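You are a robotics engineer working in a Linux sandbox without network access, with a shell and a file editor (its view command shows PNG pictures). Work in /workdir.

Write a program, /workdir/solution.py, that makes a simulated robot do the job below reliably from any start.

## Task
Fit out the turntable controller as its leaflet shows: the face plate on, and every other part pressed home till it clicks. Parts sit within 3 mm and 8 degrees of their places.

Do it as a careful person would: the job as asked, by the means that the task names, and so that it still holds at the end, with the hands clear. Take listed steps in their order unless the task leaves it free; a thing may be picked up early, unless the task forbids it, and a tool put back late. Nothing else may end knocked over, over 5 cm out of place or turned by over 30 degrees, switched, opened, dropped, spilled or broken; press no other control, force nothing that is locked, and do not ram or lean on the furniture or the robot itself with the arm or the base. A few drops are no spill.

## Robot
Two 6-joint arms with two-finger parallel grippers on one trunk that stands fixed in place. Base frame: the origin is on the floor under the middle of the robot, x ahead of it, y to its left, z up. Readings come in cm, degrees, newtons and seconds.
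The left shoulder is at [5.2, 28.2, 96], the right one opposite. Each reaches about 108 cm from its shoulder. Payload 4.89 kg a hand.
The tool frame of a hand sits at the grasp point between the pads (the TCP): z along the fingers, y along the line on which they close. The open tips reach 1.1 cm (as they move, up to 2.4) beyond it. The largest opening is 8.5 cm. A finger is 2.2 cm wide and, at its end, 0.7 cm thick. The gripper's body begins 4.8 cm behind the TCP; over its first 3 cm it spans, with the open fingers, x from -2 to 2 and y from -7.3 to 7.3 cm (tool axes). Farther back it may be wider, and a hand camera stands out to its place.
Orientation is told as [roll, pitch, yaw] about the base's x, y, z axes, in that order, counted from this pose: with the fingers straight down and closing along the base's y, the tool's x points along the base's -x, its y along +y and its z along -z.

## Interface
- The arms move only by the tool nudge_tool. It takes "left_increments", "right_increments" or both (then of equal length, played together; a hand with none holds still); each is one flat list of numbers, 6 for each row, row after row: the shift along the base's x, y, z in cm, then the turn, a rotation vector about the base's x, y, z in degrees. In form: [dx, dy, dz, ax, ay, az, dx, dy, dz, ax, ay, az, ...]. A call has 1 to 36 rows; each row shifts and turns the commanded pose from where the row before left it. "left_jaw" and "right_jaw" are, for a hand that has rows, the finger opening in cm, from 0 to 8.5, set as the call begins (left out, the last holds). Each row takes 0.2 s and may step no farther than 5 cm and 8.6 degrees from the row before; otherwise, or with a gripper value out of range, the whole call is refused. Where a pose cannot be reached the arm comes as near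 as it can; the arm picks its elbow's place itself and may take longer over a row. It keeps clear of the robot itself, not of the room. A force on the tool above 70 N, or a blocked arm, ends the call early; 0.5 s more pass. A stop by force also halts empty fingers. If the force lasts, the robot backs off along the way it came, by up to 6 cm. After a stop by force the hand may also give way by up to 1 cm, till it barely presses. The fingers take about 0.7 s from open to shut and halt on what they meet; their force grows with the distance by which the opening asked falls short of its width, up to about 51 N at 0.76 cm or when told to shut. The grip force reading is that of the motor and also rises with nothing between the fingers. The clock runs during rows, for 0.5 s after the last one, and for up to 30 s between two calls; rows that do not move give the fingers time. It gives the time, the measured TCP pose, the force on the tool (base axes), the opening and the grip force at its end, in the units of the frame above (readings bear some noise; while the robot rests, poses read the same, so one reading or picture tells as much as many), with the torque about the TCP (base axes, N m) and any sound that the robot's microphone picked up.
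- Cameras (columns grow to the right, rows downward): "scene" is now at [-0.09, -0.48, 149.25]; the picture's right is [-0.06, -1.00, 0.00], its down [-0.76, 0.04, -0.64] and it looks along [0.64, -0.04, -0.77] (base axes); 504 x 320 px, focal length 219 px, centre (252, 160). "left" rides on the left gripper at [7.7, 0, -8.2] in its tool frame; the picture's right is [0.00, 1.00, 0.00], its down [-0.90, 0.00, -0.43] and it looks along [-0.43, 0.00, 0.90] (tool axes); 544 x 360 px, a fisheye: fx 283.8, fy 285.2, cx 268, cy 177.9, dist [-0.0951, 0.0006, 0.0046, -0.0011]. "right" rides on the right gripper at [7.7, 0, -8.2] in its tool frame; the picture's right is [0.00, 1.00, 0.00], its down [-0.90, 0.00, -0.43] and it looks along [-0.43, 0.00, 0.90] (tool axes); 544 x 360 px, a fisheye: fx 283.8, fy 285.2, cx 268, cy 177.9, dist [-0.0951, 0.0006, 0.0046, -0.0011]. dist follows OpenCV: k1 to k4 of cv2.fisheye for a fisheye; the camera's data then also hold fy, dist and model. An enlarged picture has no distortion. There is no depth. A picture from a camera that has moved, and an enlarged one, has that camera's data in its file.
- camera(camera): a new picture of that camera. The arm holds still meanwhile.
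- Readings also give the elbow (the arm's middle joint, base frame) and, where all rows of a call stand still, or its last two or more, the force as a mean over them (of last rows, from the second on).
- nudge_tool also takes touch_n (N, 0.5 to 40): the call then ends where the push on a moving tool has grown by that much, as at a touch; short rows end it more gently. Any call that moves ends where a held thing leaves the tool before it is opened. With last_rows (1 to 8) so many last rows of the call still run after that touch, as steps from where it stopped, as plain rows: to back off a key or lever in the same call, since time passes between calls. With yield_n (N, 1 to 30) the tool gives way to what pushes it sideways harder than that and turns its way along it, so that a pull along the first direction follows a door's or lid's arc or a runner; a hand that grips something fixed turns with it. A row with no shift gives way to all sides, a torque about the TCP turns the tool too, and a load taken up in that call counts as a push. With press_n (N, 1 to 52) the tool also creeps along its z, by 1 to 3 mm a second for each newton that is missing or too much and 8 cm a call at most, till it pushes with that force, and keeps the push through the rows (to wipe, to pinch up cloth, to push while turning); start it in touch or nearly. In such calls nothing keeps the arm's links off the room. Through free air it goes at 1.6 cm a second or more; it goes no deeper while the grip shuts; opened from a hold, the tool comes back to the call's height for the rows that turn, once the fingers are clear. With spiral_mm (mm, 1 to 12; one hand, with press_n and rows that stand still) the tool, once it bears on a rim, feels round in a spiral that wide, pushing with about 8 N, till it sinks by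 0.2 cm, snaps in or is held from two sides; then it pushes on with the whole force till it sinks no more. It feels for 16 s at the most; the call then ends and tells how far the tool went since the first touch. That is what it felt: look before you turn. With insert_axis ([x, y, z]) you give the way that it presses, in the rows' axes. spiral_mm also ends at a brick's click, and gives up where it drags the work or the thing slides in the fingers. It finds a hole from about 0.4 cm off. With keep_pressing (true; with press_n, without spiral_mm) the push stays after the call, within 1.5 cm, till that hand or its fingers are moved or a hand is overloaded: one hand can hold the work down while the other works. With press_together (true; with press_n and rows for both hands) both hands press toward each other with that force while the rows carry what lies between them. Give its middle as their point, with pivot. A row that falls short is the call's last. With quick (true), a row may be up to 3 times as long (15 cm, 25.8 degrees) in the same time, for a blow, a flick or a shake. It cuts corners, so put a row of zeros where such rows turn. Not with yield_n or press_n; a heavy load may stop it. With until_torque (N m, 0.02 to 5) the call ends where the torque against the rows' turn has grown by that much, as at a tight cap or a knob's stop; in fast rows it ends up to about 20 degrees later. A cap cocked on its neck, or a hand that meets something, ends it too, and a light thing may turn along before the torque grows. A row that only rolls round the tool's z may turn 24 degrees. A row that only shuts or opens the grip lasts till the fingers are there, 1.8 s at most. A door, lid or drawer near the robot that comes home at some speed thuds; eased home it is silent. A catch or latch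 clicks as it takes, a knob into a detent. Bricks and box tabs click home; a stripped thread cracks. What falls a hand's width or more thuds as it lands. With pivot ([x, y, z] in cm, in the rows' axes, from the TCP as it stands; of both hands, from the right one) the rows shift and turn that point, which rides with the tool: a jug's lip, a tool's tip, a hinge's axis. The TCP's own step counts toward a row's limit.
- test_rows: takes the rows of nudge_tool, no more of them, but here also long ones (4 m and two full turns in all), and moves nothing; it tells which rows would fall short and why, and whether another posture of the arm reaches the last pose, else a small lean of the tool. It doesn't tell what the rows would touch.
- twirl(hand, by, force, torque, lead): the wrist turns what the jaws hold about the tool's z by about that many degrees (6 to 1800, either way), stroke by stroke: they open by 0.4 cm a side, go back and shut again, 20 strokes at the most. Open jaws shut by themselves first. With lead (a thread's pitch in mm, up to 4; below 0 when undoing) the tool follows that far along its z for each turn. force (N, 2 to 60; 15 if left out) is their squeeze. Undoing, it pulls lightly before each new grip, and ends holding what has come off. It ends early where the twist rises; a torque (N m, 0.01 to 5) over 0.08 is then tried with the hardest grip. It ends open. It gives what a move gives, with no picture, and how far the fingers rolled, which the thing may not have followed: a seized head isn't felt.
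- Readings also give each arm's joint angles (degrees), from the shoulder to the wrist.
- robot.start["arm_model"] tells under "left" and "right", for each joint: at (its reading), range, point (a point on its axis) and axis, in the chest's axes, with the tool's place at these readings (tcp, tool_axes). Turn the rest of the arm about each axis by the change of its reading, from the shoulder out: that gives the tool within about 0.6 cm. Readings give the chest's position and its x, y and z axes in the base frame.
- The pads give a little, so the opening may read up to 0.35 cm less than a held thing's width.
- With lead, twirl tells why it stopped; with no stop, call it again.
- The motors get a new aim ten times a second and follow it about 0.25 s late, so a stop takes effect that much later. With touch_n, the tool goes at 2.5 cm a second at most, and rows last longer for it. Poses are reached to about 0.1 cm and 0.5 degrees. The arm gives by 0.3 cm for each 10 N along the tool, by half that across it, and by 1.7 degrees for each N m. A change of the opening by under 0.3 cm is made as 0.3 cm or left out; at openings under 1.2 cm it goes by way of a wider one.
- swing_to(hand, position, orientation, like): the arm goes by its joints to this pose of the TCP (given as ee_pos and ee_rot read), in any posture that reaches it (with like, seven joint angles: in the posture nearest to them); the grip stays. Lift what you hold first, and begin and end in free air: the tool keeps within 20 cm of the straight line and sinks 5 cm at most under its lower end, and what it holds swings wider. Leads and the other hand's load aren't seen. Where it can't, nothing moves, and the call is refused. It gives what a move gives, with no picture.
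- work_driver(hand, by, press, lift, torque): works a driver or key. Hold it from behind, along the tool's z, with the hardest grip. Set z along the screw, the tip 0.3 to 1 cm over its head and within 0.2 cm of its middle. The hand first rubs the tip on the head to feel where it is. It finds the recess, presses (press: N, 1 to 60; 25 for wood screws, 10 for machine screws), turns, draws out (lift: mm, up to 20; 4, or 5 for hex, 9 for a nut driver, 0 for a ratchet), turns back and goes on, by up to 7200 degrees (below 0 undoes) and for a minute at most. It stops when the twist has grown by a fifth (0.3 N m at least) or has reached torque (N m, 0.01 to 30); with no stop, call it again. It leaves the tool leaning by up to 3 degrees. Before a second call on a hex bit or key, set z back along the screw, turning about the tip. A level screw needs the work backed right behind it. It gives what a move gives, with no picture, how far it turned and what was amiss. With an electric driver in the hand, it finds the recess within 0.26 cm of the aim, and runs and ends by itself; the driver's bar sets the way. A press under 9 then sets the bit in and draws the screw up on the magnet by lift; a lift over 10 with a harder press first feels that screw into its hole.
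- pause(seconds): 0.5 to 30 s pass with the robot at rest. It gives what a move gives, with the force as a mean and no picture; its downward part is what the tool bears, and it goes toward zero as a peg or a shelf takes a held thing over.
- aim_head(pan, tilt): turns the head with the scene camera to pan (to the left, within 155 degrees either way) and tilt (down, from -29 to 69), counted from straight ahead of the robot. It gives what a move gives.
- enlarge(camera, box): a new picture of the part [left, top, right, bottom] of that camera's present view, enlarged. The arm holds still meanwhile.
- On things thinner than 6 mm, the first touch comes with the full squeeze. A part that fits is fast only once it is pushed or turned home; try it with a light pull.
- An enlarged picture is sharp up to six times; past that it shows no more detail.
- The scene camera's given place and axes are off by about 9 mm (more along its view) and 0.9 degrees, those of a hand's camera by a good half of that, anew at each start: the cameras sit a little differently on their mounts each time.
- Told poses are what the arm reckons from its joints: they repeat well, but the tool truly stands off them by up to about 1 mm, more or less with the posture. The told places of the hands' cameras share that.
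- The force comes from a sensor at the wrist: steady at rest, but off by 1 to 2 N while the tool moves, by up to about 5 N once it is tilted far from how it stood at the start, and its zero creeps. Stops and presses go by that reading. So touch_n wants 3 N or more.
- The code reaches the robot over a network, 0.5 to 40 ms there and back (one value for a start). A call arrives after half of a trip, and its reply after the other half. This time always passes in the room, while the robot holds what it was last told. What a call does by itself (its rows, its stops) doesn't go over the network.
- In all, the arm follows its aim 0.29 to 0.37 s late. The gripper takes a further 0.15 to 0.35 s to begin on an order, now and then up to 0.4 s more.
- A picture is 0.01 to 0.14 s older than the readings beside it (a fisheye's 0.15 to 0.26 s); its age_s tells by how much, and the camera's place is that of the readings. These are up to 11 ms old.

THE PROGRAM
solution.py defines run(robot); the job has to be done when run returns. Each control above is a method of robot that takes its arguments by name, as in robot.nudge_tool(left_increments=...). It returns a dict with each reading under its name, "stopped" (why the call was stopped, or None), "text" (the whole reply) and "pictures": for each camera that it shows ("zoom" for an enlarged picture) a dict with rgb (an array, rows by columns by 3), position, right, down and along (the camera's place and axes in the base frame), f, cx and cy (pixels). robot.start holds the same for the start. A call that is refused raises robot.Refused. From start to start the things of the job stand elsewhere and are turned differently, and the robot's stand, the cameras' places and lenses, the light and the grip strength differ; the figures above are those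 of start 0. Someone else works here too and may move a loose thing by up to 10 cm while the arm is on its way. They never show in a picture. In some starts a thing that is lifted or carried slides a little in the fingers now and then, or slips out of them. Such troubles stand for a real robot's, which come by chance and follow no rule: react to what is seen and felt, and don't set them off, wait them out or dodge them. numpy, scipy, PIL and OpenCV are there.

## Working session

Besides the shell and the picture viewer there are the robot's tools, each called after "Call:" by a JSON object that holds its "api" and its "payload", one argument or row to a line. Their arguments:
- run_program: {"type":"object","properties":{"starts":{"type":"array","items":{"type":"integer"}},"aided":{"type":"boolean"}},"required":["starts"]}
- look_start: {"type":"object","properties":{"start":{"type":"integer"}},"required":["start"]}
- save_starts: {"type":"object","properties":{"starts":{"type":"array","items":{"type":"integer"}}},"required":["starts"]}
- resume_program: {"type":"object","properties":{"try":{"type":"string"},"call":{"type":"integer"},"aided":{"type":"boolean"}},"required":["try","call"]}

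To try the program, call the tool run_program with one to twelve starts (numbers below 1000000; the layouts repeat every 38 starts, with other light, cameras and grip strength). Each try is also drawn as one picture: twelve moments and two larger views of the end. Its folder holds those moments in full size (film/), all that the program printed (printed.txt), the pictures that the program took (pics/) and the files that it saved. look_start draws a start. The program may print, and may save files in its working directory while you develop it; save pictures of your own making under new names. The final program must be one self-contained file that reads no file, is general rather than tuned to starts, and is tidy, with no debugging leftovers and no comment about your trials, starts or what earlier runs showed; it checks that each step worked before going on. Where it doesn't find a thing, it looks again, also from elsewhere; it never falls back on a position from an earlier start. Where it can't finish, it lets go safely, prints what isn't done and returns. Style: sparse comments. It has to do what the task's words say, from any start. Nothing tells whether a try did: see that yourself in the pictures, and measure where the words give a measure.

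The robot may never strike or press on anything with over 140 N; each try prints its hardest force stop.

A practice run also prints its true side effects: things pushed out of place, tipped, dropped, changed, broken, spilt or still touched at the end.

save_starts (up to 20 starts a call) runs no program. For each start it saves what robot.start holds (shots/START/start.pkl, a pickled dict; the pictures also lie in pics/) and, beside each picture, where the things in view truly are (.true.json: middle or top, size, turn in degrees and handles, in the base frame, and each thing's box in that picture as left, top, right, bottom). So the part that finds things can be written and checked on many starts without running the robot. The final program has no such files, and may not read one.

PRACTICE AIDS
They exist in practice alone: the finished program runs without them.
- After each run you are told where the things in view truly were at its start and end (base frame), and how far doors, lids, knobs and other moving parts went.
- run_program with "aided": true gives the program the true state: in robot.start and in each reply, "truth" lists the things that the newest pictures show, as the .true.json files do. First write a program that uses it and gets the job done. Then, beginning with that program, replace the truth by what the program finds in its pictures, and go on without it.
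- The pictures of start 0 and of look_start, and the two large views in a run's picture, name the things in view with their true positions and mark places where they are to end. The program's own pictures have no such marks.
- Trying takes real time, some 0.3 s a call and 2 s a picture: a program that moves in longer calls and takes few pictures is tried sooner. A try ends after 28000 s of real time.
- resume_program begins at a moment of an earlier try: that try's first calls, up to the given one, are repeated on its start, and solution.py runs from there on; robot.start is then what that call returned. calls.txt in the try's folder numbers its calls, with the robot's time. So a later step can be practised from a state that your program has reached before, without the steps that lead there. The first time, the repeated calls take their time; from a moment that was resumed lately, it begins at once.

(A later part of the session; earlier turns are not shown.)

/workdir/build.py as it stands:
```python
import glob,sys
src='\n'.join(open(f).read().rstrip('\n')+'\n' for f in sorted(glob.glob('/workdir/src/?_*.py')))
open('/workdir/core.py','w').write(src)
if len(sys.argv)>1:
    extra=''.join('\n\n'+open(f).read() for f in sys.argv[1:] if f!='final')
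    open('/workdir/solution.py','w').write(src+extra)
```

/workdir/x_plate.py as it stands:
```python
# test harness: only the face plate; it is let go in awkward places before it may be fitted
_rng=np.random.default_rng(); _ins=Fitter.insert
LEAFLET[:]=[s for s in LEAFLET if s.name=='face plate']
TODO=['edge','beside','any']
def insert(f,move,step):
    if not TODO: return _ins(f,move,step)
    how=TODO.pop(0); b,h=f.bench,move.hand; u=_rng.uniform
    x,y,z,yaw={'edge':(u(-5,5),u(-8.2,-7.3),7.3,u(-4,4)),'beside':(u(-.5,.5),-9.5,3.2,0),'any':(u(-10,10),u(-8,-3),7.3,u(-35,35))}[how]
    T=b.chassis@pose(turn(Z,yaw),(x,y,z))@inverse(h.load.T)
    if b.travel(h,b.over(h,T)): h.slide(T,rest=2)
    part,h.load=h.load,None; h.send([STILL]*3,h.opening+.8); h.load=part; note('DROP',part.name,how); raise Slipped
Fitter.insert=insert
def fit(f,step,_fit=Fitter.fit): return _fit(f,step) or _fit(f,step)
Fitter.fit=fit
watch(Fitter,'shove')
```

```bash
cd /workdir && sed -e "s/TODO=\['edge','beside','any'\]/TODO=['lean','beside']/" -e "s/{'edge':/{'lean':(2.9,u(-8.3,-7.7),3.5,0),'edge':/" x_plate.py > x_plate3.py && python3 build.py x_log.py x_job.py x_plate3.py && python3 -c "import solution"
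```

```text
(no output)
```

Call:
{"api": "run_program", "payload": {
  "starts": [25,18,3,34],
  "aided": true
}}

```text
start 25: the program ran to its end; ended at 431 s after 270 calls; force stops 0; side effects: none; picture: runs/026_start25/film.png
truly, at the start (base frame, cm): controller chassis middle [69.3, 3.2, 78.0], turned -45.0 degrees; face plate middle [53.6, 1.2, 75.6], turned 126.0 degrees; orange relay middle [64.7, 22.9, 76.0], turned -49.0 degrees; fuse carrier middle [92.3, -2.6, 75.5], turned 70.0 degrees; fuse carrier middle [87.1, -15.3, 75.5], turned -156.0 degrees; short terminal plug middle [58.9, 28.2, 75.5], turned 114.0 degrees; long terminal plug middle [54.9, 11.2, 75.5], turned -47.0 degrees; timer module middle [82.3, -20.7, 75.6], turned -66.0 degrees; round capacitor middle [51.0, 14.1, 76.1], turned 160.0 degrees; fluted knob middle [84.8, -2.5, 75.7], turned -177.0 degrees; fluted knob middle [66.9, -11.4, 75.7], turned 120.0 degrees; red lamp lens middle [89.9, -11.6, 75.7], turned 19.0 degrees; purple cloth middle [66.5, 39.9, 75.6], its own corners [[59.0, 49.6, 74.1], [71.1, 44.1, 74.1], [66.6, 29.8, 74.1], [63.5, 30.4, 74.1]], 26% lying open; blue work board middle [67.9, 1.8, 74.4], turned -45.0 degrees; controller leaflet middle [98.6, 15.6, 87.3], turned -36.0 degrees
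truly, at the end (base frame, cm): controller chassis middle [69.3, 3.2, 78.0], turned -45.0 degrees; face plate middle [66.2, -0.1, 79.0], turned -45.0 degrees; orange relay middle [64.7, 22.9, 76.0], turned -49.0 degrees; fuse carrier middle [92.3, -2.6, 75.5], turned 70.0 degrees; fuse carrier middle [87.1, -15.3, 75.5], turned -156.0 degrees; short terminal plug middle [58.9, 28.2, 75.5], turned 114.0 degrees; long terminal plug middle [54.9, 11.2, 75.5], turned -47.0 degrees; timer module middle [82.3, -20.7, 75.6], turned -66.0 degrees; round capacitor middle [51.0, 14.1, 76.1], turned 160.0 degrees; fluted knob middle [84.8, -2.5, 75.7], turned -177.0 degrees; fluted knob middle [66.3, -12.6, 75.7], turned 131.0 degrees; red lamp lens middle [89.9, -11.6, 75.7], turned 19.0 degrees
The face plate slipped out of the fingers; looking for it.
The face plate slipped out of the fingers; looking for it.
All parts are fitted.
calls 270 t 430.9 cpu 50

start 18: the program ran to its end; ended at 461 s after 283 calls; force stops 0; side effects: none; picture: runs/026_start18/film.png
truly, at the start (base frame, cm): controller chassis middle [75.0, -5.0, 78.0], turned -46.0 degrees; face plate middle [51.5, 3.7, 75.6], turned 126.0 degrees; orange relay middle [65.3, 6.8, 76.0], turned -139.0 degrees; fuse carrier middle [73.1, -25.0, 75.5], turned -21.0 degrees; fuse carrier middle [90.2, -2.9, 75.5], turned 179.0 degrees; short terminal plug middle [56.8, 8.4, 75.5], turned 56.0 degrees; long terminal plug middle [60.7, 3.1, 75.5], turned 132.0 degrees; timer module middle [90.8, -16.4, 75.6], turned -6.0 degrees; round capacitor middle [58.3, 15.1, 76.1], turned -55.0 degrees; fluted knob middle [72.3, -18.6, 75.7], turned -44.0 degrees; red lamp lens middle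 [75.7, -21.9, 75.7], turned 75.0 degrees; purple cloth middle [73.5, 32.8, 75.6], its own corners [[66.0, 42.5, 74.1], [78.2, 37.0, 74.1], [73.7, 22.7, 74.1], [70.5, 23.4, 74.1]], 26% lying open; blue work board middle [73.6, -6.3, 74.4], turned -46.0 degrees
truly, at the end (base frame, cm): controller chassis middle [75.2, -4.8, 78.0], turned -45.0 degrees; face plate middle [71.9, -8.0, 79.0], turned -45.0 degrees; orange relay middle [65.3, 6.8, 76.0], turned -139.0 degrees; fuse carrier middle [73.1, -25.0, 75.5], turned -21.0 degrees; fuse carrier middle [90.2, -2.9, 75.5], turned 179.0 degrees; short terminal plug middle [56.8, 8.4, 75.5], turned 56.0 degrees; long terminal plug middle [60.7, 3.1, 75.5], turned 132.0 degrees; timer module middle [90.8, -16.4, 75.6], turned -6.0 degrees; round capacitor middle [58.3, 15.1, 76.1], turned -55.0 degrees; fluted knob middle [95.3, -23.0, 75.7], turned 44.0 degrees; fluted knob middle [71.9, -19.0, 75.7], turned -40.0 degrees; red lamp lens middle [75.5, -22.2, 75.7], turned 78.0 degrees
The face plate slipped out of the fingers; looking for it.
The face plate slipped out of the fingers; looking for it.
All parts are fitted.
calls 283 t 460.5 cpu 46

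start 3: the program ran to its end; ended at 403 s after 265 calls; force stops 0; side effects: none; picture: runs/026_start3/film.png
truly, at the start (base frame, cm): controller chassis middle [75.2, 5.2, 78.0], turned -44.0 degrees; face plate middle [53.6, 10.3, 75.6], turned -44.0 degrees; orange relay middle [53.4, 18.9, 76.0], turned 112.0 degrees; fuse carrier middle [72.9, -15.7, 75.5], turned 137.0 degrees; fuse carrier middle [92.4, -7.7, 75.5], turned -63.0 degrees; short terminal plug middle [61.1, 22.0, 75.5], turned 95.0 degrees; long terminal plug middle [62.0, 31.2, 75.5], turned -152.0 degrees; timer module middle [83.9, -7.7, 75.6], turned 135.0 degrees; round capacitor middle [74.5, 22.7, 76.1], turned -87.0 degrees; fluted knob middle [86.9, -11.4, 75.7], turned -139.0 degrees; fluted knob middle [76.7, -18.6, 75.7], turned 97.0 degrees; red lamp lens middle [99.1, -0.9, 75.7], turned 43.0 degrees; purple cloth middle [70.0, 43.4, 75.6], its own corners [[62.5, 53.1, 74.1], [74.6, 47.6, 74.1], [70.2, 33.3, 74.1], [67.0, 34.0, 74.1]], 26% lying open; blue work board middle [73.8, 3.7, 74.4], turned -44.0 degrees; controller leaflet middle [99.9, 22.8, 87.3], turned -59.0 degrees
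truly, at the end (base frame, cm): controller chassis middle [75.2, 5.2, 78.0], turned -44.0 degrees; face plate middle [72.0, 1.8, 79.0], turned -44.0 degrees; orange relay middle [53.4, 18.9, 76.0], turned 112.0 degrees; fuse carrier middle [72.9, -15.7, 75.5], turned 137.0 degrees; fuse carrier middle [92.4, -7.7, 75.5], turned -63.0 degrees; short terminal plug middle [61.1, 22.0, 75.5], turned 95.0 degrees; long terminal plug middle [62.0, 31.2, 75.5], turned -152.0 degrees; timer module middle [83.9, -7.7, 75.6], turned 135.0 degrees; round capacitor middle [74.5, 22.7, 76.1], turned -87.0 degrees; fluted knob middle [86.9, -11.4, 75.7], turned -139.0 degrees; fluted knob middle [76.7, -18.6, 75.7], turned 97.0 degrees; red lamp lens middle [99.1, -0.9, 75.7], turned 43.0 degrees
The face plate slipped out of the fingers; looking for it.
The face plate slipped out of the fingers; looking for it.
All parts are fitted.
calls 265 t 403.4 cpu 41

start 34: the program ran to its end; ended at 514 s after 370 calls; force stops 0; side effects: none; picture: runs/026_start34/film.png
truly, at the start (base frame, cm): controller chassis middle [46.3, -40.8, 78.0], turned -88.0 degrees; face plate middle [34.1, -22.2, 75.6], turned -88.0 degrees; orange relay middle [53.4, -22.1, 76.0], turned 7.0 degrees; fuse carrier middle [33.0, -52.9, 75.5], turned -96.0 degrees; fuse carrier middle [39.2, -68.1, 75.5], turned -149.0 degrees; short terminal plug middle [34.4, -36.2, 75.5], turned 112.0 degrees; long terminal plug middle [56.0, -28.6, 75.5], turned 49.0 degrees; timer module middle [51.1, -56.3, 75.6], turned 131.0 degrees; round capacitor middle [40.0, -18.9, 76.1], turned 15.0 degrees; fluted knob middle [31.5, -64.0, 75.7], turned -18.0 degrees; fluted knob middle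 [29.7, -48.2, 75.7], turned -42.0 degrees; red lamp lens middle [56.4, -68.1, 75.7], turned -63.0 degrees; purple cloth middle [70.2, -13.8, 75.6], its own corners [[71.8, -1.6, 74.1], [76.5, -14.1, 74.1], [63.2, -21.0, 74.1], [61.4, -18.3, 74.1]], 26% lying open; blue work board middle [44.3, -40.8, 74.4], turned -88.0 degrees
truly, at the end (base frame, cm): controller chassis middle [46.3, -40.8, 78.0], turned -88.0 degrees; face plate middle [41.7, -41.0, 79.0], turned -88.0 degrees; orange relay middle [53.4, -22.1, 76.0], turned 7.0 degrees; fuse carrier middle [33.0, -52.9, 75.5], turned -96.0 degrees; fuse carrier middle [39.2, -68.1, 75.5], turned -149.0 degrees; short terminal plug middle [32.9, -36.0, 75.5], turned 91.0 degrees; long terminal plug middle [56.0, -28.6, 75.5], turned 49.0 degrees; timer module middle [51.1, -56.3, 75.6], turned 131.0 degrees; round capacitor middle [40.0, -18.9, 76.1], turned 15.0 degrees; fluted knob middle [31.5, -64.0, 75.7], turned -18.0 degrees; fluted knob middle [29.7, -48.2, 75.7], turned -42.0 degrees; red lamp lens middle [56.4, -68.1, 75.7], turned -63.0 degrees
The face plate slipped out of the fingers; looking for it.
The face plate slipped out of the fingers; looking for it.
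All parts are fitted.
calls 370 t 513.9 cpu 60
```

```bash
cd /workdir && python3 build.py x_log.py x_job.py && python3 -c "import solution"; cp -r src src_v6
```

```text
(no output)
```

Call:
{"api": "run_program", "payload": {
  "starts": [1557,1520,1521,1522,1523,1524,1525,1526,1527,1528,1529,1530],
  "aided": true
}}

```text
start 1557: the program ran to its end; ended at 1191 s after 774 calls; force stops 0; side effects: none; picture: runs/027_start1557/film.png
truly, at the start (base frame, cm): controller chassis middle [69.4, 8.9, 78.0], turned -45.0 degrees; face plate middle [47.8, 14.1, 75.6], turned -45.0 degrees; orange relay middle [56.9, 15.7, 76.0], turned -126.0 degrees; fuse carrier middle [83.0, 0.0, 75.5], turned -105.0 degrees; fuse carrier middle [86.5, -7.7, 75.5], turned -163.0 degrees; short terminal plug middle [59.1, 24.0, 75.5], turned 175.0 degrees; long terminal plug middle [61.7, 27.1, 75.5], turned -6.0 degrees; timer module middle [95.7, 0.9, 75.6], turned -167.0 degrees; round capacitor middle [49.3, 26.9, 76.1], turned 159.0 degrees; fluted knob middle [79.5, -13.8, 75.7], turned 68.0 degrees; fluted knob middle [89.1, 5.0, 75.7], turned 42.0 degrees; red lamp lens middle [81.0, -6.9, 75.7], turned 40.0 degrees; purple cloth middle [66.5, 47.0, 75.6], its own corners [[59.0, 56.7, 74.1], [71.1, 51.2, 74.1], [66.6, 36.8, 74.1], [63.5, 37.5, 74.1]], 26% lying open; controller leaflet middle [97.3, 25.2, 87.3], turned -45.0 degrees; blue work board middle [68.0, 7.5, 74.4], turned -45.0 degrees
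truly, at the end (base frame, cm): controller chassis middle [69.5, 8.9, 78.0], turned -45.0 degrees; face plate middle [66.2, 5.6, 79.0], turned -45.0 degrees; orange relay middle [67.5, 17.3, 79.9], turned 135.0 degrees; fuse carrier middle [74.3, 10.6, 78.9], turned 135.0 degrees; fuse carrier middle [77.6, 7.3, 78.9], turned 134.0 degrees; short terminal plug middle [64.5, 14.5, 78.9], turned 135.0 degrees; long terminal plug middle [68.2, 10.8, 78.9], turned -45.0 degrees; timer module middle [73.3, 5.7, 79.2], turned 135.0 degrees; round capacitor middle [70.9, 14.0, 79.6], turned -146.0 degrees; fluted knob middle [61.9, 10.1, 80.7], turned 91.0 degrees; fluted knob middle [66.0, 6.0, 80.7], turned 35.0 degrees; red lamp lens middle [70.6, 1.3, 80.6], turned 43.0 degrees; purple cloth middle [66.5, 47.0, 75.6], its own corners [[59.0, 56.7, 74.1], [71.1, 51.2, 74.1], [66.6, 36.8, 74.1], [63.5, 37.5, 74.1]], 26% lying open
The relay slipped out of the fingers; looking for it.
All parts are fitted.
calls 774 t 1191.3 cpu 55

start 1520: the program ran to its end; ended at 1005 s after 657 calls; force stops 0; side effects: none; picture: runs/027_start1520/film.png
truly, at the start (base frame, cm): controller chassis middle [71.8, -1.3, 78.0], turned 31.0 degrees; face plate middle [47.0, 1.8, 75.6], turned -45.0 degrees; orange relay middle [60.6, 16.9, 76.0], turned -80.0 degrees; fuse carrier middle [82.5, -22.9, 75.5], turned 15.0 degrees; fuse carrier middle [68.8, -25.3, 75.5], turned -143.0 degrees; short terminal plug middle [58.1, -10.5, 75.5], turned -25.0 degrees; long terminal plug middle [48.0, 15.0, 75.5], turned -125.0 degrees; timer module middle [78.9, -12.7, 75.6], turned -172.0 degrees; round capacitor middle [48.9, 8.6, 76.1], turned -30.0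 degrees; fluted knob middle [74.2, -30.0, 75.7], turned -115.0 degrees; fluted knob middle [67.5, -20.1, 75.7], turned -134.0 degrees; red lamp lens middle [89.9, -8.2, 75.7], turned -78.0 degrees; purple cloth middle [66.5, 32.8, 75.6], its own corners [[59.0, 42.5, 74.1], [71.1, 37.0, 74.1], [66.6, 22.7, 74.1], [63.5, 23.4, 74.1]], 26% lying open; blue work board middle [67.2, -5.0, 74.4], turned -45.0 degrees
truly, at the end (base frame, cm): controller chassis middle [71.9, -1.2, 78.0], turned 31.0 degrees; face plate middle [74.4, -5.2, 79.0], turned 31.0 degrees; orange relay middle [63.2, -1.2, 79.8], turned 33.0 degrees; fuse carrier middle [75.4, 6.2, 78.9], turned 31.0 degrees; fuse carrier middle [71.4, 3.8, 79.0], turned 31.0 degrees; short terminal plug middle [65.4, -4.8, 78.9], turned 32.0 degrees; long terminal plug middle [69.9, -2.0, 78.9], turned -149.0 degrees; timer module middle [76.0, 1.7, 79.2], turned -149.0 degrees; round capacitor middle [67.3, 1.3, 79.7], turned 101.0 degrees; fluted knob middle [69.0, -8.4, 80.7], turned -97.0 degrees; fluted knob middle [74.0, -5.4, 80.7], turned -128.0 degrees; red lamp lens middle [79.6, -1.9, 80.6], turned -60.0 degrees; door lever middle [64.4, 87.2, 102.1], turned to -0.0 degrees (shut 0.0, open 40.0)
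truly, parts that move: door lever turns from 0 (shut) to 40 (open) degrees: -0 at the start, -0 to -0 on the way, -0 at the end
All parts are fitted.
calls 657 t 1004.7 cpu 42

start 1521: the program ran to its end; ended at 1170 s after 789 calls; force stops 0; side effects: none; picture: runs/027_start1521/film.png
truly, at the start (base frame, cm): controller chassis middle [65.1, 0.0, 78.0], turned -45.0 degrees; face plate middle [43.5, 5.3, 75.6], turned -45.0 degrees; orange relay middle [54.2, 18.5, 76.0], turned 180.0 degrees; fuse carrier middle [88.0, -3.8, 75.3], turned -94.0 degrees; fuse carrier middle [73.4, -24.8, 75.5], turned 118.0 degrees; short terminal plug middle [49.8, 20.6, 75.5], turned -48.0 degrees; long terminal plug middle [69.8, 12.8, 75.5], turned -17.0 degrees; timer module middle [84.3, -11.3, 75.6], turned 161.0 degrees; round capacitor middle [56.8, 11.4, 76.1], turned -67.0 degrees; fluted knob middle [82.5, 3.0, 75.1], turned -49.0 degrees; fluted knob middle [68.8, -29.1, 75.3], turned -27.0 degrees; red lamp lens middle [65.1, -17.6, 75.7], turned 139.0 degrees; purple cloth middle [62.9, 36.4, 75.6], its own corners [[55.4, 46.1, 74.1], [67.6, 40.6, 74.1], [63.1, 26.2, 74.1], [59.9, 26.9, 74.1]], 26% lying open; blue work board middle [63.6, -1.4, 74.4], turned -45.0 degrees; controller leaflet middle [96.2, 9.7, 87.3], turned -47.0 degrees
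truly, at the end (base frame, cm): controller chassis middle [65.1, 0.0, 78.0], turned -45.0 degrees; face plate middle [61.8, -3.2, 79.0], turned -45.0 degrees; orange relay middle [63.1, 8.6, 79.8], turned 135.0 degrees; fuse carrier middle [69.9, 1.8, 79.0], turned -45.0 degrees; fuse carrier middle [73.1, -1.5, 79.0], turned 135.0 degrees; short terminal plug middle [60.1, 5.6, 78.9], turned 135.0 degrees; long terminal plug middle [63.8, 1.9, 78.9], turned -45.0 degrees; timer module middle [68.9, -3.2, 79.3], turned 135.0 degrees; round capacitor middle [66.4, 5.1, 79.7], turned 170.0 degrees; fluted knob middle [57.4, 1.2, 80.7], turned 19.0 degrees; fluted knob middle [61.5, -2.9, 80.7], turned 2.0 degrees; red lamp lens middle [66.2, -7.6, 80.6], turned 143.0 degrees
The knob slipped out of the fingers; looking for it.
All parts are fitted.
calls 789 t 1169.8 cpu 54

start 1522: the program ran to its end; ended at 1310 s after 850 calls; force stops 0; side effects: none; picture: runs/027_start1522/film.png
truly, at the start (base frame, cm): controller chassis middle [65.1, 0.0, 78.0], turned -45.0 degrees; face plate middle [42.8, 15.8, 75.6], turned -42.0 degrees; orange relay middle [54.8, 28.3, 76.0], turned -18.0 degrees; fuse carrier middle [72.0, -27.1, 75.5], turned -36.0 degrees; fuse carrier middle [84.7, -15.6, 75.5], turned 74.0 degrees; short terminal plug middle [68.5, 10.0, 75.5], turned 52.0 degrees; long terminal plug middle [55.9, 12.1, 75.5], turned -65.0 degrees; timer module middle [89.6, -6.3, 75.6], turned 128.0 degrees; round capacitor middle [50.3, 24.7, 76.1], turned -149.0 degrees; fluted knob middle [68.0, -16.0, 75.7], turned -75.0 degrees; red lamp lens middle [60.5, -16.2, 75.7], turned 19.0 degrees; purple cloth middle [62.9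, 36.4, 75.6], its own corners [[55.4, 46.1, 74.1], [67.6, 40.6, 74.1], [63.1, 26.2, 74.1], [59.9, 26.9, 74.1]], 26% lying open; blue work board middle [63.6, -1.4, 74.4], turned -45.0 degrees
truly, at the end (base frame, cm): controller chassis middle [64.7, 0.0, 78.0], turned -43.0 degrees; face plate middle [61.6, -3.4, 79.0], turned -43.0 degrees; orange relay middle [62.4, 8.4, 79.8], turned -44.0 degrees; fuse carrier middle [72.8, -1.3, 78.9], turned -44.0 degrees; fuse carrier middle [69.5, 1.8, 78.9], turned -44.0 degrees; short terminal plug middle [59.6, 5.3, 79.0], turned 137.0 degrees; long terminal plug middle [63.4, 1.8, 78.9], turned 137.0 degrees; timer module middle [68.7, -3.2, 79.2], turned 137.0 degrees; round capacitor middle [66.0, 5.1, 79.7], turned 161.0 degrees; fluted knob middle [57.1, 0.8, 80.7], turned 106.0 degrees; fluted knob middle [61.3, -3.1, 80.7], turned -60.0 degrees; red lamp lens middle [66.1, -7.6, 80.6], turned 30.0 degrees; door lever middle [60.9, 90.7, 102.1], turned to -0.0 degrees (shut 0.0, open 40.0)
truly, parts that move: door lever turns from 0 (shut) to 40 (open) degrees: -0 at the start, -0 to -0 on the way, -0 at the end
The relay did not go in; setting it down for a new grip.
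The long plug did not go in; setting it down for a new grip.
All parts are fitted.
calls 850 t 1309.6 cpu 51

start 1523: the program ran to its end; ended at 1211 s after 826 calls; force stops 0; side effects: none; picture: runs/027_start1523/film.png
truly, at the start (base frame, cm): controller chassis middle [75.2, 5.2, 78.0], turned -44.0 degrees; face plate middle [53.6, 10.3, 75.6], turned -44.0 degrees; orange relay middle [53.4, 18.9, 76.0], turned 112.0 degrees; fuse carrier middle [72.9, -15.7, 75.5], turned 137.0 degrees; fuse carrier middle [92.4, -7.7, 75.5], turned -63.0 degrees; short terminal plug middle [61.1, 22.0, 75.5], turned 95.0 degrees; long terminal plug middle [62.0, 31.2, 75.5], turned -152.0 degrees; timer module middle [83.9, -7.7, 75.6], turned 135.0 degrees; round capacitor middle [74.5, 22.7, 76.1], turned -87.0 degrees; fluted knob middle [86.9, -11.4, 75.7], turned -139.0 degrees; fluted knob middle [76.7, -18.6, 75.7], turned 97.0 degrees; red lamp lens middle [99.1, -0.9, 75.7], turned 43.0 degrees; purple cloth middle [70.0, 43.4, 75.6], its own corners [[62.5, 53.1, 74.1], [74.6, 47.6, 74.1], [70.2, 33.3, 74.1], [67.0, 34.0, 74.1]], 26% lying open; controller leaflet middle [99.9, 22.8, 87.3], turned -59.0 degrees
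truly, at the end (base frame, cm): controller chassis middle [75.3, 5.2, 78.0], turned -45.0 degrees; face plate middle [72.1, 2.0, 79.0], turned -45.0 degrees; orange relay middle [73.2, 13.6, 79.8], turned 135.0 degrees; fuse carrier middle [83.4, 3.7, 78.9], turned 137.0 degrees; fuse carrier middle [80.1, 6.9, 78.9], turned 137.0 degrees; short terminal plug middle [70.3, 10.6, 78.9], turned 135.0 degrees; long terminal plug middle [74.0, 7.0, 78.9], turned 135.0 degrees; timer module middle [79.2, 1.9, 79.2], turned 135.0 degrees; round capacitor middle [76.7, 10.3, 79.6], turned -101.0 degrees; fluted knob middle [67.7, 6.2, 80.7], turned -118.0 degrees; fluted knob middle [71.8, 2.2, 80.7], turned 111.0 degrees; red lamp lens middle [76.5, -2.5, 80.6], turned 25.0 degrees
The fuse carrier slipped out of the fingers; looking for it.
The long plug was not gripped; looking for it again.
The timer slipped out of the fingers; looking for it.
The knob slipped out of the fingers; looking for it.
All parts are fitted.
calls 826 t 1210.9 cpu 51

start 1524: the program ran to its end; ended at 1181 s after 793 calls; force stops 0; side effects: none; picture: runs/027_start1524/film.png
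truly, at the start (base frame, cm): controller chassis middle [65.4, -0.8, 78.0], turned -45.0 degrees; face plate middle [43.8, 4.4, 75.6], turned -45.0 degrees; orange relay middle [54.8, 25.3, 76.0], turned -172.0 degrees; fuse carrier middle [83.5, -14.1, 75.5], turned -59.0 degrees; fuse carrier middle [71.9, -17.8, 75.5], turned -54.0 degrees; short terminal plug middle [50.7, 23.9, 75.5], turned -38.0 degrees; long terminal plug middle [52.7, 17.0, 75.5], turned 1.0 degrees; timer module middle [94.8, -12.8, 75.6], turned 138.0 degrees; round capacitor middle [42.4, 14.3, 76.1], turned -24.0 degrees; fluted knob middle [62.0, -19.0, 75.7], turned 158.0 degrees; fluted knob middle [71.8, -25.4, 75.7], turned 11.0 degrees; red lamp lens middle [86.5, -3.9, 75.7], turned 85.0 degrees; blue work board middle [64.0, -2.2, 74.4], turned -45.0 degrees; purple cloth middle [62.9, 36.4, 75.6], its own corners [[55.4, 46.1, 74.1], [67.6, 40.6, 74.1], [63.1, 26.2, 74.1], [59.9, 26.9, 74.1]], 26% lying open
truly, at the end (base frame, cm): controller chassis middle [65.4, -0.8, 78.0], turned -45.0 degrees; face plate middle [62.3, -4.1, 79.0], turned -45.0 degrees; orange relay middle [63.5, 7.8, 79.8], turned 135.0 degrees; fuse carrier middle [70.2, 1.0, 79.0], turned 136.0 degrees; fuse carrier middle [73.5, -2.2, 78.9], turned 136.0 degrees; short terminal plug middle [60.4, 4.7, 78.9], turned -45.0 degrees; long terminal plug middle [64.2, 1.1, 78.9], turned 136.0 degrees; timer module middle [69.3, -4.0, 79.2], turned 135.0 degrees; round capacitor middle [66.8, 4.3, 79.7], turned -11.0 degrees; fluted knob middle [61.9, -3.8, 80.7], turned 172.0 degrees; fluted knob middle [57.8, 0.3, 80.7], turned 41.0 degrees; red lamp lens middle [66.6, -8.4, 80.6], turned 96.0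 degrees
truly, parts that move: door lever turns from 0 (shut) to 40 (open) degrees: -0 at the start, -0 to -0 on the way, -0 at the end
All parts are fitted.
calls 793 t 1181.0 cpu 59

start 1525: the program ran to its end; ended at 1021 s after 729 calls; force stops 0; side effects: none; picture: runs/027_start1525/film.png
truly, at the start (base frame, cm): controller chassis middle [74.2, -9.6, 78.0], turned -46.0 degrees; face plate middle [52.8, -3.8, 75.6], turned -46.0 degrees; orange relay middle [53.1, 5.3, 76.0], turned -23.0 degrees; fuse carrier middle [102.3, -19.2, 75.2], turned 137.0 degrees; fuse carrier middle [86.6, -34.9, 75.5], turned -62.0 degrees; short terminal plug middle [65.7, 2.8, 75.5], turned -10.0 degrees; long terminal plug middle [59.6, 2.4, 75.5], turned -26.0 degrees; timer module middle [92.9, -20.8, 75.6], turned -69.0 degrees; round capacitor middle [64.5, 15.6, 76.1], turned -168.0 degrees; fluted knob middle [80.7, -39.4, 75.7], turned -18.0 degrees; fluted knob middle [96.6, -25.3, 75.7], turned 32.0 degrees; red lamp lens middle [85.4, -29.8, 75.7], turned 29.0 degrees; purple cloth middle [73.5, 25.7, 75.6], its own corners [[66.0, 35.5, 74.1], [78.2, 30.0, 74.1], [73.7, 15.6, 74.1], [70.5, 16.3, 74.1]], 26% lying open; blue work board middle [72.8, -11.0, 74.4], turned -46.0 degrees
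truly, at the end (base frame, cm): controller chassis middle [74.3, -9.6, 78.0], turned -46.0 degrees; face plate middle [70.9, -12.7, 79.0], turned -46.0 degrees; orange relay middle [72.5, -1.0, 79.8], turned 133.0 degrees; fuse carrier middle [82.3, -11.3, 78.9], turned -46.0 degrees; fuse carrier middle [79.2, -8.0, 78.9], turned 134.0 degrees; short terminal plug middle [69.5, -3.9, 78.9], turned -45.0 degrees; long terminal plug middle [73.1, -7.7, 78.9], turned -47.0 degrees; timer module middle [78.0, -12.9, 79.2], turned 134.0 degrees; round capacitor middle [75.8, -4.5, 79.7], turned -92.0 degrees; fluted knob middle [70.7, -12.4, 80.7], turned 14.0 degrees; fluted knob middle [66.7, -8.2, 80.7], turned 54.0 degrees; red lamp lens middle [75.3, -17.2, 80.6], turned 40.0 degrees
All parts are fitted.
calls 729 t 1020.6 cpu 40

start 1526: the program ran to its end; ended at 1056 s after 728 calls; force stops 0; side effects: none; picture: runs/027_start1526/film.png
truly, at the start (base frame, cm): controller chassis middle [76.5, -6.6, 78.0], turned -131.0 degrees; face plate middle [55.3, -1.0, 75.6], turned 133.0 degrees; orange relay middle [65.4, 5.1, 76.0], turned 67.0 degrees; fuse carrier middle [96.1, -7.7, 75.5], turned -137.0 degrees; fuse carrier middle [92.9, -16.5, 75.5], turned 140.0 degrees; short terminal plug middle [66.0, 10.6, 75.5], turned -119.0 degrees; long terminal plug middle [52.8, 12.5, 75.5], turned -133.0 degrees; timer module middle [92.7, -0.3, 75.3], turned 106.0 degrees; round capacitor middle [65.0, -1.9, 76.1], turned 18.0 degrees; fluted knob middle [85.3, -23.2, 75.7], turned 76.0 degrees; fluted knob middle [80.8, -28.0, 75.7], turned 161.0 degrees; red lamp lens middle [82.9, -34.2, 75.7], turned -160.0 degrees; blue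 work board middle [74.2, -5.0, 74.4], turned -45.0 degrees; purple cloth middle [73.5, 32.8, 75.6], its own corners [[66.0, 42.5, 74.1], [78.2, 37.0, 74.1], [73.7, 22.7, 74.1], [70.5, 23.4, 74.1]], 26% lying open
truly, at the end (base frame, cm): controller chassis middle [76.6, -6.6, 78.0], turned -131.0 degrees; face plate middle [73.0, -3.6, 79.0], turned -131.0 degrees; orange relay middle [84.9, -4.1, 79.8], turned 49.0 degrees; fuse carrier middle [78.6, -11.3, 78.9], turned 50.0 degrees; fuse carrier middle [75.6, -14.8, 78.9], turned -131.0 degrees; short terminal plug middle [81.7, -1.3, 78.9], turned 49.0 degrees; long terminal plug middle [78.3, -5.2, 78.9], turned -131.0 degrees; timer module middle [73.6, -10.7, 79.2], turned 50.0 degrees; round capacitor middle [81.7, -7.7, 79.7], turned 121.0 degrees; fluted knob middle [77.1, 1.1, 80.7], turned 100.0 degrees; fluted knob middle [73.3, -3.3, 80.7], turned 174.0 degrees; red lamp lens middle [69.0, -8.3, 80.6], turned -142.0 degrees
The short plug was not gripped; looking for it again.
All parts are fitted.
calls 728 t 1055.8 cpu 43

start 1527: the program ran to its end; ended at 1185 s after 809 calls; force stops 0; side effects: none; picture: runs/027_start1527/film.png
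truly, at the start (base frame, cm): controller chassis middle [67.8, -3.3, 78.0], turned -46.0 degrees; face plate middle [46.3, 2.3, 75.6], turned -46.0 degrees; orange relay middle [63.9, 11.8, 76.0], turned 125.0 degrees; fuse carrier middle [94.2, -16.5, 75.5], turned 145.0 degrees; fuse carrier middle [81.0, -27.4, 75.5], turned 110.0 degrees; short terminal plug middle [50.6, 8.7, 75.5], turned 130.0 degrees; long terminal plug middle [56.2, 22.3, 75.5], turned -17.0 degrees; timer module middle [69.9, -28.8, 75.6], turned 142.0 degrees; round capacitor middle [58.8, 16.6, 76.1], turned -94.0 degrees; fluted knob middle [75.5, -32.6, 75.7], turned -71.0 degrees; red lamp lens middle [87.7, -2.6, 74.8], turned -108.0 degrees; purple cloth middle [66.5, 32.8, 75.6], its own corners [[59.0, 42.5, 74.1], [71.1, 37.0, 74.1], [66.6, 22.7, 74.1], [63.5, 23.4, 74.1]], 26% lying open; blue work board middle [66.3, -4.6, 74.4], turned -46.0 degrees
truly, at the end (base frame, cm): controller chassis middle [67.8, -3.2, 78.0], turned -45.0 degrees; face plate middle [64.5, -6.4, 79.0], turned -45.0 degrees; orange relay middle [65.7, 5.2, 79.9], turned 136.0 degrees; fuse carrier middle [75.8, -4.8, 78.9], turned 135.0 degrees; fuse carrier middle [72.6, -1.5, 78.9], turned 135.0 degrees; short terminal plug middle [62.8, 2.3, 78.9], turned 136.0 degrees; long terminal plug middle [66.5, -1.4, 78.9], turned -45.0 degrees; timer module middle [71.6, -6.5, 79.2], turned 135.0 degrees; round capacitor middle [69.2, 1.9, 79.6], turned 142.0 degrees; fluted knob middle [64.2, -6.2, 80.7], turned -49.0 degrees; fluted knob middle [60.1, -2.1, 80.7], turned 17.0 degrees; red lamp lens middle [68.9, -10.9, 80.6], turned -106.0 degrees
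truly, parts that move: door lever turns from 0 (shut) to 40 (open) degrees: -0 at the start, -0 to -0 on the way, -0 at the end
The knob was not gripped; looking for it again.
All parts are fitted.
calls 809 t 1185.3 cpu 52

start 1528: the program ran to its end; ended at 1055 s after 726 calls; force stops 0; side effects: none; picture: runs/027_start1528/film.png
truly, at the start (base frame, cm): controller chassis middle [79.8, -8.8, 78.0], turned 49.0 degrees; face plate middle [51.2, -1.7, 75.6], turned -47.0 degrees; orange relay middle [61.1, 10.0, 76.0], turned 131.0 degrees; fuse carrier middle [82.7, -33.8, 75.5], turned 95.0 degrees; fuse carrier middle [74.8, -33.3, 75.5], turned -162.0 degrees; short terminal plug middle [61.7, 20.2, 75.5], turned -140.0 degrees; long terminal plug middle [68.2, 0.8, 75.5], turned -22.0 degrees; timer module middle [93.5, -21.4, 75.6], turned 71.0 degrees; round capacitor middle [60.1, -12.7, 76.1], turned -33.0 degrees; fluted knob middle [88.5, -15.9, 75.7], turned 121.0 degrees; fluted knob middle [83.9, -21.1, 75.7], turned 96.0 degrees; red lamp lens middle [67.8, -25.0, 75.7], turned 93.0 degrees; purple cloth middle [70.0, 29.3, 75.6], its own corners [[62.5, 39.0, 74.1], [74.6, 33.5, 74.1], [70.2, 19.2, 74.1], [67.0, 19.8, 74.1]], 26% lying open; blue work board middle [71.1, -9.0, 74.4], turned -47.0 degrees
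truly, at the end (base frame, cm): controller chassis middle [79.9, -8.8, 78.0], turned 49.0 degrees; face plate middle [83.3, -11.7, 79.0], turned 49.0 degrees; orange relay middle [71.5, -11.3, 79.8], turned 49.0 degrees; fuse carrier middle [80.9, -0.6, 78.9], turned -131.0 degrees; fuse carrier middle [77.8, -4.1, 78.9], turned -131.0 degrees; short terminal plug middle [74.7, -14.1, 78.9], turned -132.0 degrees; long terminal plug middle [78.1, -10.2, 78.9], turned 49.0 degrees; timer module middle [82.9, -4.7, 79.2], turned 49.0 degrees; round capacitor middle [74.7, -7.7, 79.7], turned 137.0 degrees; fluted knob middle [83.1, -12.1, 80.7], turned 122.0 degrees; fluted knob middle [79.3, -16.5, 80.7], turned 104.0 degrees; red lamp lens middle [87.4, -7.1, 80.6], turned 94.0 degrees
truly, parts that move: door lever turns from 0 (shut) to 40 (open) degrees: -0 at the start, -0 to -0 on the way, -0 at the end
The face plate slipped out of the fingers; looking for it.
All parts are fitted.
calls 726 t 1054.6 cpu 40

start 1529: the program ran to its end; ended at 1234 s after 809 calls; force stops 0; side effects: none; picture: runs/027_start1529/film.png
truly, at the start (base frame, cm): controller chassis middle [76.2, 2.5, 78.0], turned -44.0 degrees; face plate middle [54.6, 7.6, 75.6], turned -44.0 degrees; orange relay middle [54.5, 16.8, 76.0], turned 73.0 degrees; fuse carrier middle [87.9, -17.9, 75.5], turned 44.0 degrees; fuse carrier middle [83.9, -10.5, 75.5], turned -153.0 degrees; short terminal plug middle [62.0, 27.1, 75.5], turned -143.0 degrees; long terminal plug middle [68.0, 17.1, 75.5], turned 174.0 degrees; timer module middle [84.9, -23.7, 75.6], turned -34.0 degrees; round capacitor middle [72.0, 24.0, 76.1], turned -57.0 degrees; fluted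 knob middle [94.5, -14.5, 75.7], turned -121.0 degrees; fluted knob middle [76.5, -17.5, 75.7], turned -41.0 degrees; red lamp lens middle [98.1, 1.7, 74.8], turned 109.0 degrees; purple cloth middle [73.5, 39.9, 75.6], its own corners [[66.0, 49.6, 74.1], [78.2, 44.1, 74.1], [73.7, 29.8, 74.1], [70.5, 30.4, 74.1]], 26% lying open; blue work board middle [74.8, 1.1, 74.4], turned -44.0 degrees
truly, at the end (base frame, cm): controller chassis middle [76.3, 2.5, 78.0], turned -45.0 degrees; face plate middle [73.0, -0.7, 79.0], turned -45.0 degrees; orange relay middle [74.2, 11.0, 79.8], turned 135.0 degrees; fuse carrier middle [84.3, 1.1, 78.9], turned -45.0 degrees; fuse carrier middle [81.1, 4.3, 78.9], turned 135.0 degrees; short terminal plug middle [71.3, 8.0, 78.9], turned -45.0 degrees; long terminal plug middle [75.0, 4.4, 78.9], turned 136.0 degrees; timer module middle [80.1, -0.7, 79.2], turned 135.0 degrees; round capacitor middle [77.6, 7.5, 79.7], turned 107.0 degrees; fluted knob middle [68.6, 3.6, 80.7], turned -108.0 degrees; fluted knob middle [72.8, -0.5, 80.7], turned -28.0 degrees; red lamp lens middle [77.5, -5.1, 80.6], turned 119.0 degrees
The capacitor slipped out of the fingers; looking for it.
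All parts are fitted.
calls 809 t 1233.8 cpu 73

start 1530: the program ran to its end; ended at 999 s after 678 calls; force stops 0; side effects: none; picture: runs/027_start1530/film.png
truly, at the start (base frame, cm): controller chassis middle [69.5, 9.0, 78.0], turned -44.0 degrees; face plate middle [43.8, 19.2, 75.6], turned -7.0 degrees; orange relay middle [52.7, 11.6, 76.0], turned 80.0 degrees; fuse carrier middle [78.1, -1.2, 75.5], turned 103.0 degrees; fuse carrier middle [75.1, -5.6, 75.5], turned -30.0 degrees; short terminal plug middle [56.1, 6.1, 75.5], turned -123.0 degrees; long terminal plug middle [70.2, 23.5, 75.5], turned -172.0 degrees; timer module middle [79.4, -16.3, 75.6], turned -127.0 degrees; round capacitor middle [65.4, 29.4, 76.1], turned 142.0 degrees; fluted knob middle [64.1, -7.8, 75.7], turned -105.0 degrees; fluted knob middle [95.4, -0.9, 75.7], turned 110.0 degrees; red lamp lens middle [73.0, -11.5, 75.7], turned 28.0 degrees; purple cloth middle [66.5, 47.0, 75.6], its own corners [[59.0, 56.7, 74.1], [71.1, 51.2, 74.1], [66.6, 36.8, 74.1], [63.5, 37.5, 74.1]], 26% lying open; blue work board middle [68.1, 7.6, 74.4], turned -44.0 degrees
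truly, at the end (base frame, cm): controller chassis middle [69.5, 9.0, 78.0], turned -44.0 degrees; face plate middle [66.3, 5.7, 79.0], turned -44.0 degrees; orange relay middle [67.4, 17.4, 79.8], turned 136.0 degrees; fuse carrier middle [74.3, 10.8, 78.9], turned 136.0 degrees; fuse carrier middle [77.6, 7.6, 78.9], turned 136.0 degrees; short terminal plug middle [64.4, 14.4, 78.9], turned 135.0 degrees; long terminal plug middle [68.2, 10.8, 78.9], turned 136.0 degrees; timer module middle [73.4, 5.8, 79.2], turned 136.0 degrees; round capacitor middle [70.8, 14.1, 79.7], turned 9.0 degrees; fluted knob middle [66.0, 6.0, 80.7], turned -93.0 degrees; fluted knob middle [61.9, 10.0, 80.7], turned 118.0 degrees; red lamp lens middle [70.8, 1.4, 80.6], turned 34.0 degrees; purple cloth middle [66.5, 47.0, 75.6], its own corners [[59.0, 56.7, 74.1], [71.1, 51.2, 74.1], [66.6, 36.8, 74.1], [63.5, 37.5, 74.1]], 26% lying open
All parts are fitted.
calls 678 t 998.8 cpu 40
```

```bash
cd /workdir; python3 tr.py runs/027_start1522 | cut -c1-190 | grep -v inspect | head -24; python3 tr.py runs/027_start1522 76 112 | cut -c1-190 | head -60
```

```text
20 calib [-0.01 -0.    0.    0.    0.44  0.11] inf
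38 calib [0.05 0.69 1.62 0.   0.42 0.21] 0.010
56 MAP 21 []
72 PLAN relay at [55.5 30.3 76. ] tilt 90 ('right', 'lean 30/60', 'w 2.8', 'gape 4.5', 'board 0', array([42.4,  4.2, 74.9])) cpu 0.1
91 PLAN relay at [42.4  4.2 74.9] tilt 0 ('right', 'lean 0/0', 'w 2.8', 'gape 4.5', 'seat', array([63.2,  8.5, 77.7])) cpu 0.2
101 122 insert None
131 138 recover None
148 PLAN relay at [38.1  8.3 75. ] tilt 1 ('right', 'lean 1/0', 'w 2.2', 'gape 3.9', 'seat', array([62.6,  8.2, 77.7])) cpu 0.2
168 263 r6 press_n=38 [62.54  8.18 82.36] [  1.  -1. -44.] F [-4. -5. 36.] w 2.15 heard: snap
181 NOTE check relay True False True (array([0.02, 0.05, 1.57]), 0.71)
192 PLAN capacitor at [48.5 25.4 76.2] tilt 90 ('right', 'lean 38/52', 'w 2.5', 'gape 4.2', 'board 0', array([52.3, 22.6, 74.9])) cpu 0.5
211 PLAN capacitor at [52.4 22.5 74.9] tilt 0 ('right', 'lean 0/0', 'w 2.5', 'gape 4.2', 'seat', array([66.1,  4.9, 77.7])) cpu 3.0
231 353 r6 press_n=27 [66.02  4.95 81.43] [  0.   0. 152.] F [-2. -3. 20.] w 2.46 heard: snap
245 NOTE check capacitor True False True (array([0.06, 0.04, 0.13]), 0.81)
252 PLAN fuse carrier at [ 83.6 -15.2  75.5] tilt 90 ('right', 'lean 1/0', 'w 2.6', 'gape 4.3', 'board 90', array([41.4,  3.7, 75.5])) cpu 0.4
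272 PLAN fuse carrier at [41.3  3.6 75.5] tilt 90 ('right', 'lean 45/45', 'w 2.6', 'gape 4.3', 'board 0', array([53.7, 21.2, 74.9])) cpu 0.2
292 PLAN fuse carrier at [53.7 21.1 74.9] tilt 0 ('right', 'lean 0/0', 'w 1.2', 'gape 2.9', 'seat', array([69.6,  1.6, 77.7])) cpu 0.3
313 483 r6 press_n=38 [69.6   1.6  81.43] [  0.   2. -44.] F [-10.  -5.  39.] w 1.25 heard: snap
326 NOTE check fuse carrier True False True (array([0.07, 0.04, 1.46]), 0.8)
375 PLAN fuse carrier at [ 72.7 -26.1  75.6] tilt 91 ('right', 'lean 31/60', 'w 2.6', 'gape 4.3', 'board 0', array([ 72.1, -25.5,  74.9])) cpu 0.2
394 PLAN fuse carrier at [ 72.1 -25.5  74.9] tilt 0 ('right', 'lean 0/0', 'w 1.2', 'gape 2.9', 'seat', array([72.9, -1.5, 77.7])) cpu 0.2
415 629 r6 press_n=38 [72.81 -1.39 81.51] [  0.  -2. -44.] F [-6. -5. 39.] w 1.25 heard: snap
428 NOTE check fuse carrier True False True (array([0.03, 0.05, 2.44]), 0.8)
435 PLAN short plug at [67.6 10.7 75.6] tilt 91 ('right', 'lean 1/0', 'w 2.4', 'gape 4.1', 'board 90', array([41.6,  5.1, 75.6])) cpu 0.5
76 98 r3 jaw=4.5 [54.31 26.68 85.92] [ -0. -30.  72.] F [ 1. -0.  1.] w 4.52
77 99 r2  [54.3  26.68 82.59] [ -0. -31.  72.] F [2. 0. 1.] w 4.52
78 101 r8 touch_n=5 [54.28 26.64 78.75] [ -0. -31.  71.] F [ 2. -0.  1.] w 4.52
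79 103 r7 touch_n=4 [54.27 26.65 78.17] [ -0. -31.  71.] F [1. 0. 1.] w 4.52
80 105 r5 jaw=0.0 [54.27 26.74 78.15] [ -0. -31.  71.] F [ 2. -0.  0.] w 2.81
81 107 r4  [54.28 26.74 79.63] [ -0. -31.  71.] F [ 1. -1.  1.] w 2.81
72 81 pick True
82 108 r2  [54.24 26.73 84.03] [ -0. -31.  71.] F [ 2. -0.  0.] w 2.81
84 113 r21  [44.11  5.69 80.94] [-0. 60. 45.] F [-2. -0.  1.] w 2.81
85 85 fits_at True
86 114 r1  [43.99  5.84 80.93] [-0. 61. 45.] F [-1. -1.  1.] w 2.81
87 115 r4 touch_n=5 [43.98  5.84 79.59] [-0. 61. 45.] F [-2. -1.  2.] w 2.81
88 119 r26 touch_n=3 [44.01  5.84 78.77] [-1. 60. 44.] F [-2.  0.  2.] w 2.81 the force on the tool changed by a
89 121 r5 jaw=4.41 [44.01  5.84 78.77] [-1. 60. 44.] F [-2.  0.  2.] w 4.49
90 122 r4  [44.01  5.83 81.26] [-1. 60. 44.] F [-2. -1.  1.] w 4.49
81 90 set_down None
91 PLAN relay at [42.4  4.2 74.9] tilt 0 ('right', 'lean 0/0', 'w 2.8', 'gape 4.5', 'seat', array([63.2,  8.5, 77.7])) cpu 0.2
92 124 r2  [44.    5.83 86.27] [-1. 60. 44.] F [-2. -1.  1.] w 4.49
94 127 r12 jaw=8.5 [42.44  4.26 85.28] [ 0.  0. 45.] F [0. 0. 0.] w 8.46
95   match relay [ 0.04  0.02 -0.11 -0.17  0.18  0.2 ] 0.80
95   overlap 0.92
95 95 confirm True
96 128 r3 jaw=4.5 [42.44  4.26 85.28] [ 0.  0. 45.] F [0. 0. 0.] w 4.49
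97 129 r1  [42.47  4.16 84.04] [ 0.  0. 45.] F [ 1. -0.  0.] w 4.49
98 132 r8 touch_n=5 [42.5   4.25 80.15] [ 0.  0. 45.] F [ 1. -0.  0.] w 4.49
99 134 r8 touch_n=4 [42.51  4.29 79.51] [ 0.  0. 45.] F [ 0. -0.  1.] w 4.49
100 136 r5 jaw=0.0 [42.51  4.29 79.52] [ 0.  0. 45.] F [0. 0. 1.] w 2.81
101 138 r3  [42.49  4.26 81.01] [ 0.  0. 45.] F [-0.  0. -0.] w 2.81
91 101 pick True
102 138 r1  [42.47  4.26 81.96] [ 0.  0. 45.] F [ 1. -1. -0.] w 2.81
104 143 r20  [63.18  8.46 84.46] [-0. -0. 45.] F [ 1.  0. -0.] w 2.81
105   match assembly [-0.05  0.03  0.05 -0.18 -0.05  0.01] 0.80
105 105 fits_at True
106 144 r1  [63.08  8.44 84.45] [ 0. -1. 45.] F [-0. -0. -1.] w 2.81
107 146 r5 touch_n=5 [63.03  8.5  83.85] [ 0. -1. 45.] F [ 1.  0. -1.] w 2.81
108   match assembly [ 0.04 -0.    0.01 -0.03 -0.04 -0.03] 0.81
108 108 fits_at True
109 147 r2  [63.05  8.52 83.85] [-0. -0. 45.] F [ 1. -1. -0.] w 2.81
104 109 line_up 
110 149 r6 press_n=8 [63.07  8.56 82.95] [-0. -0. 45.] F [-2. -1.  8.] w 2.81
111 151 r6 press_n=17 [63.09  8.55 82.89] [-0. -0. 45.] F [-4. -3. 18.] w 2.81
112 167 r6 press_n=17 spiral_mm=4 [62.88  8.31 82.88] [ 0. -4. 45.] F [ 4. -5.  8.] w 2.81 the right tool went since the firs
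```

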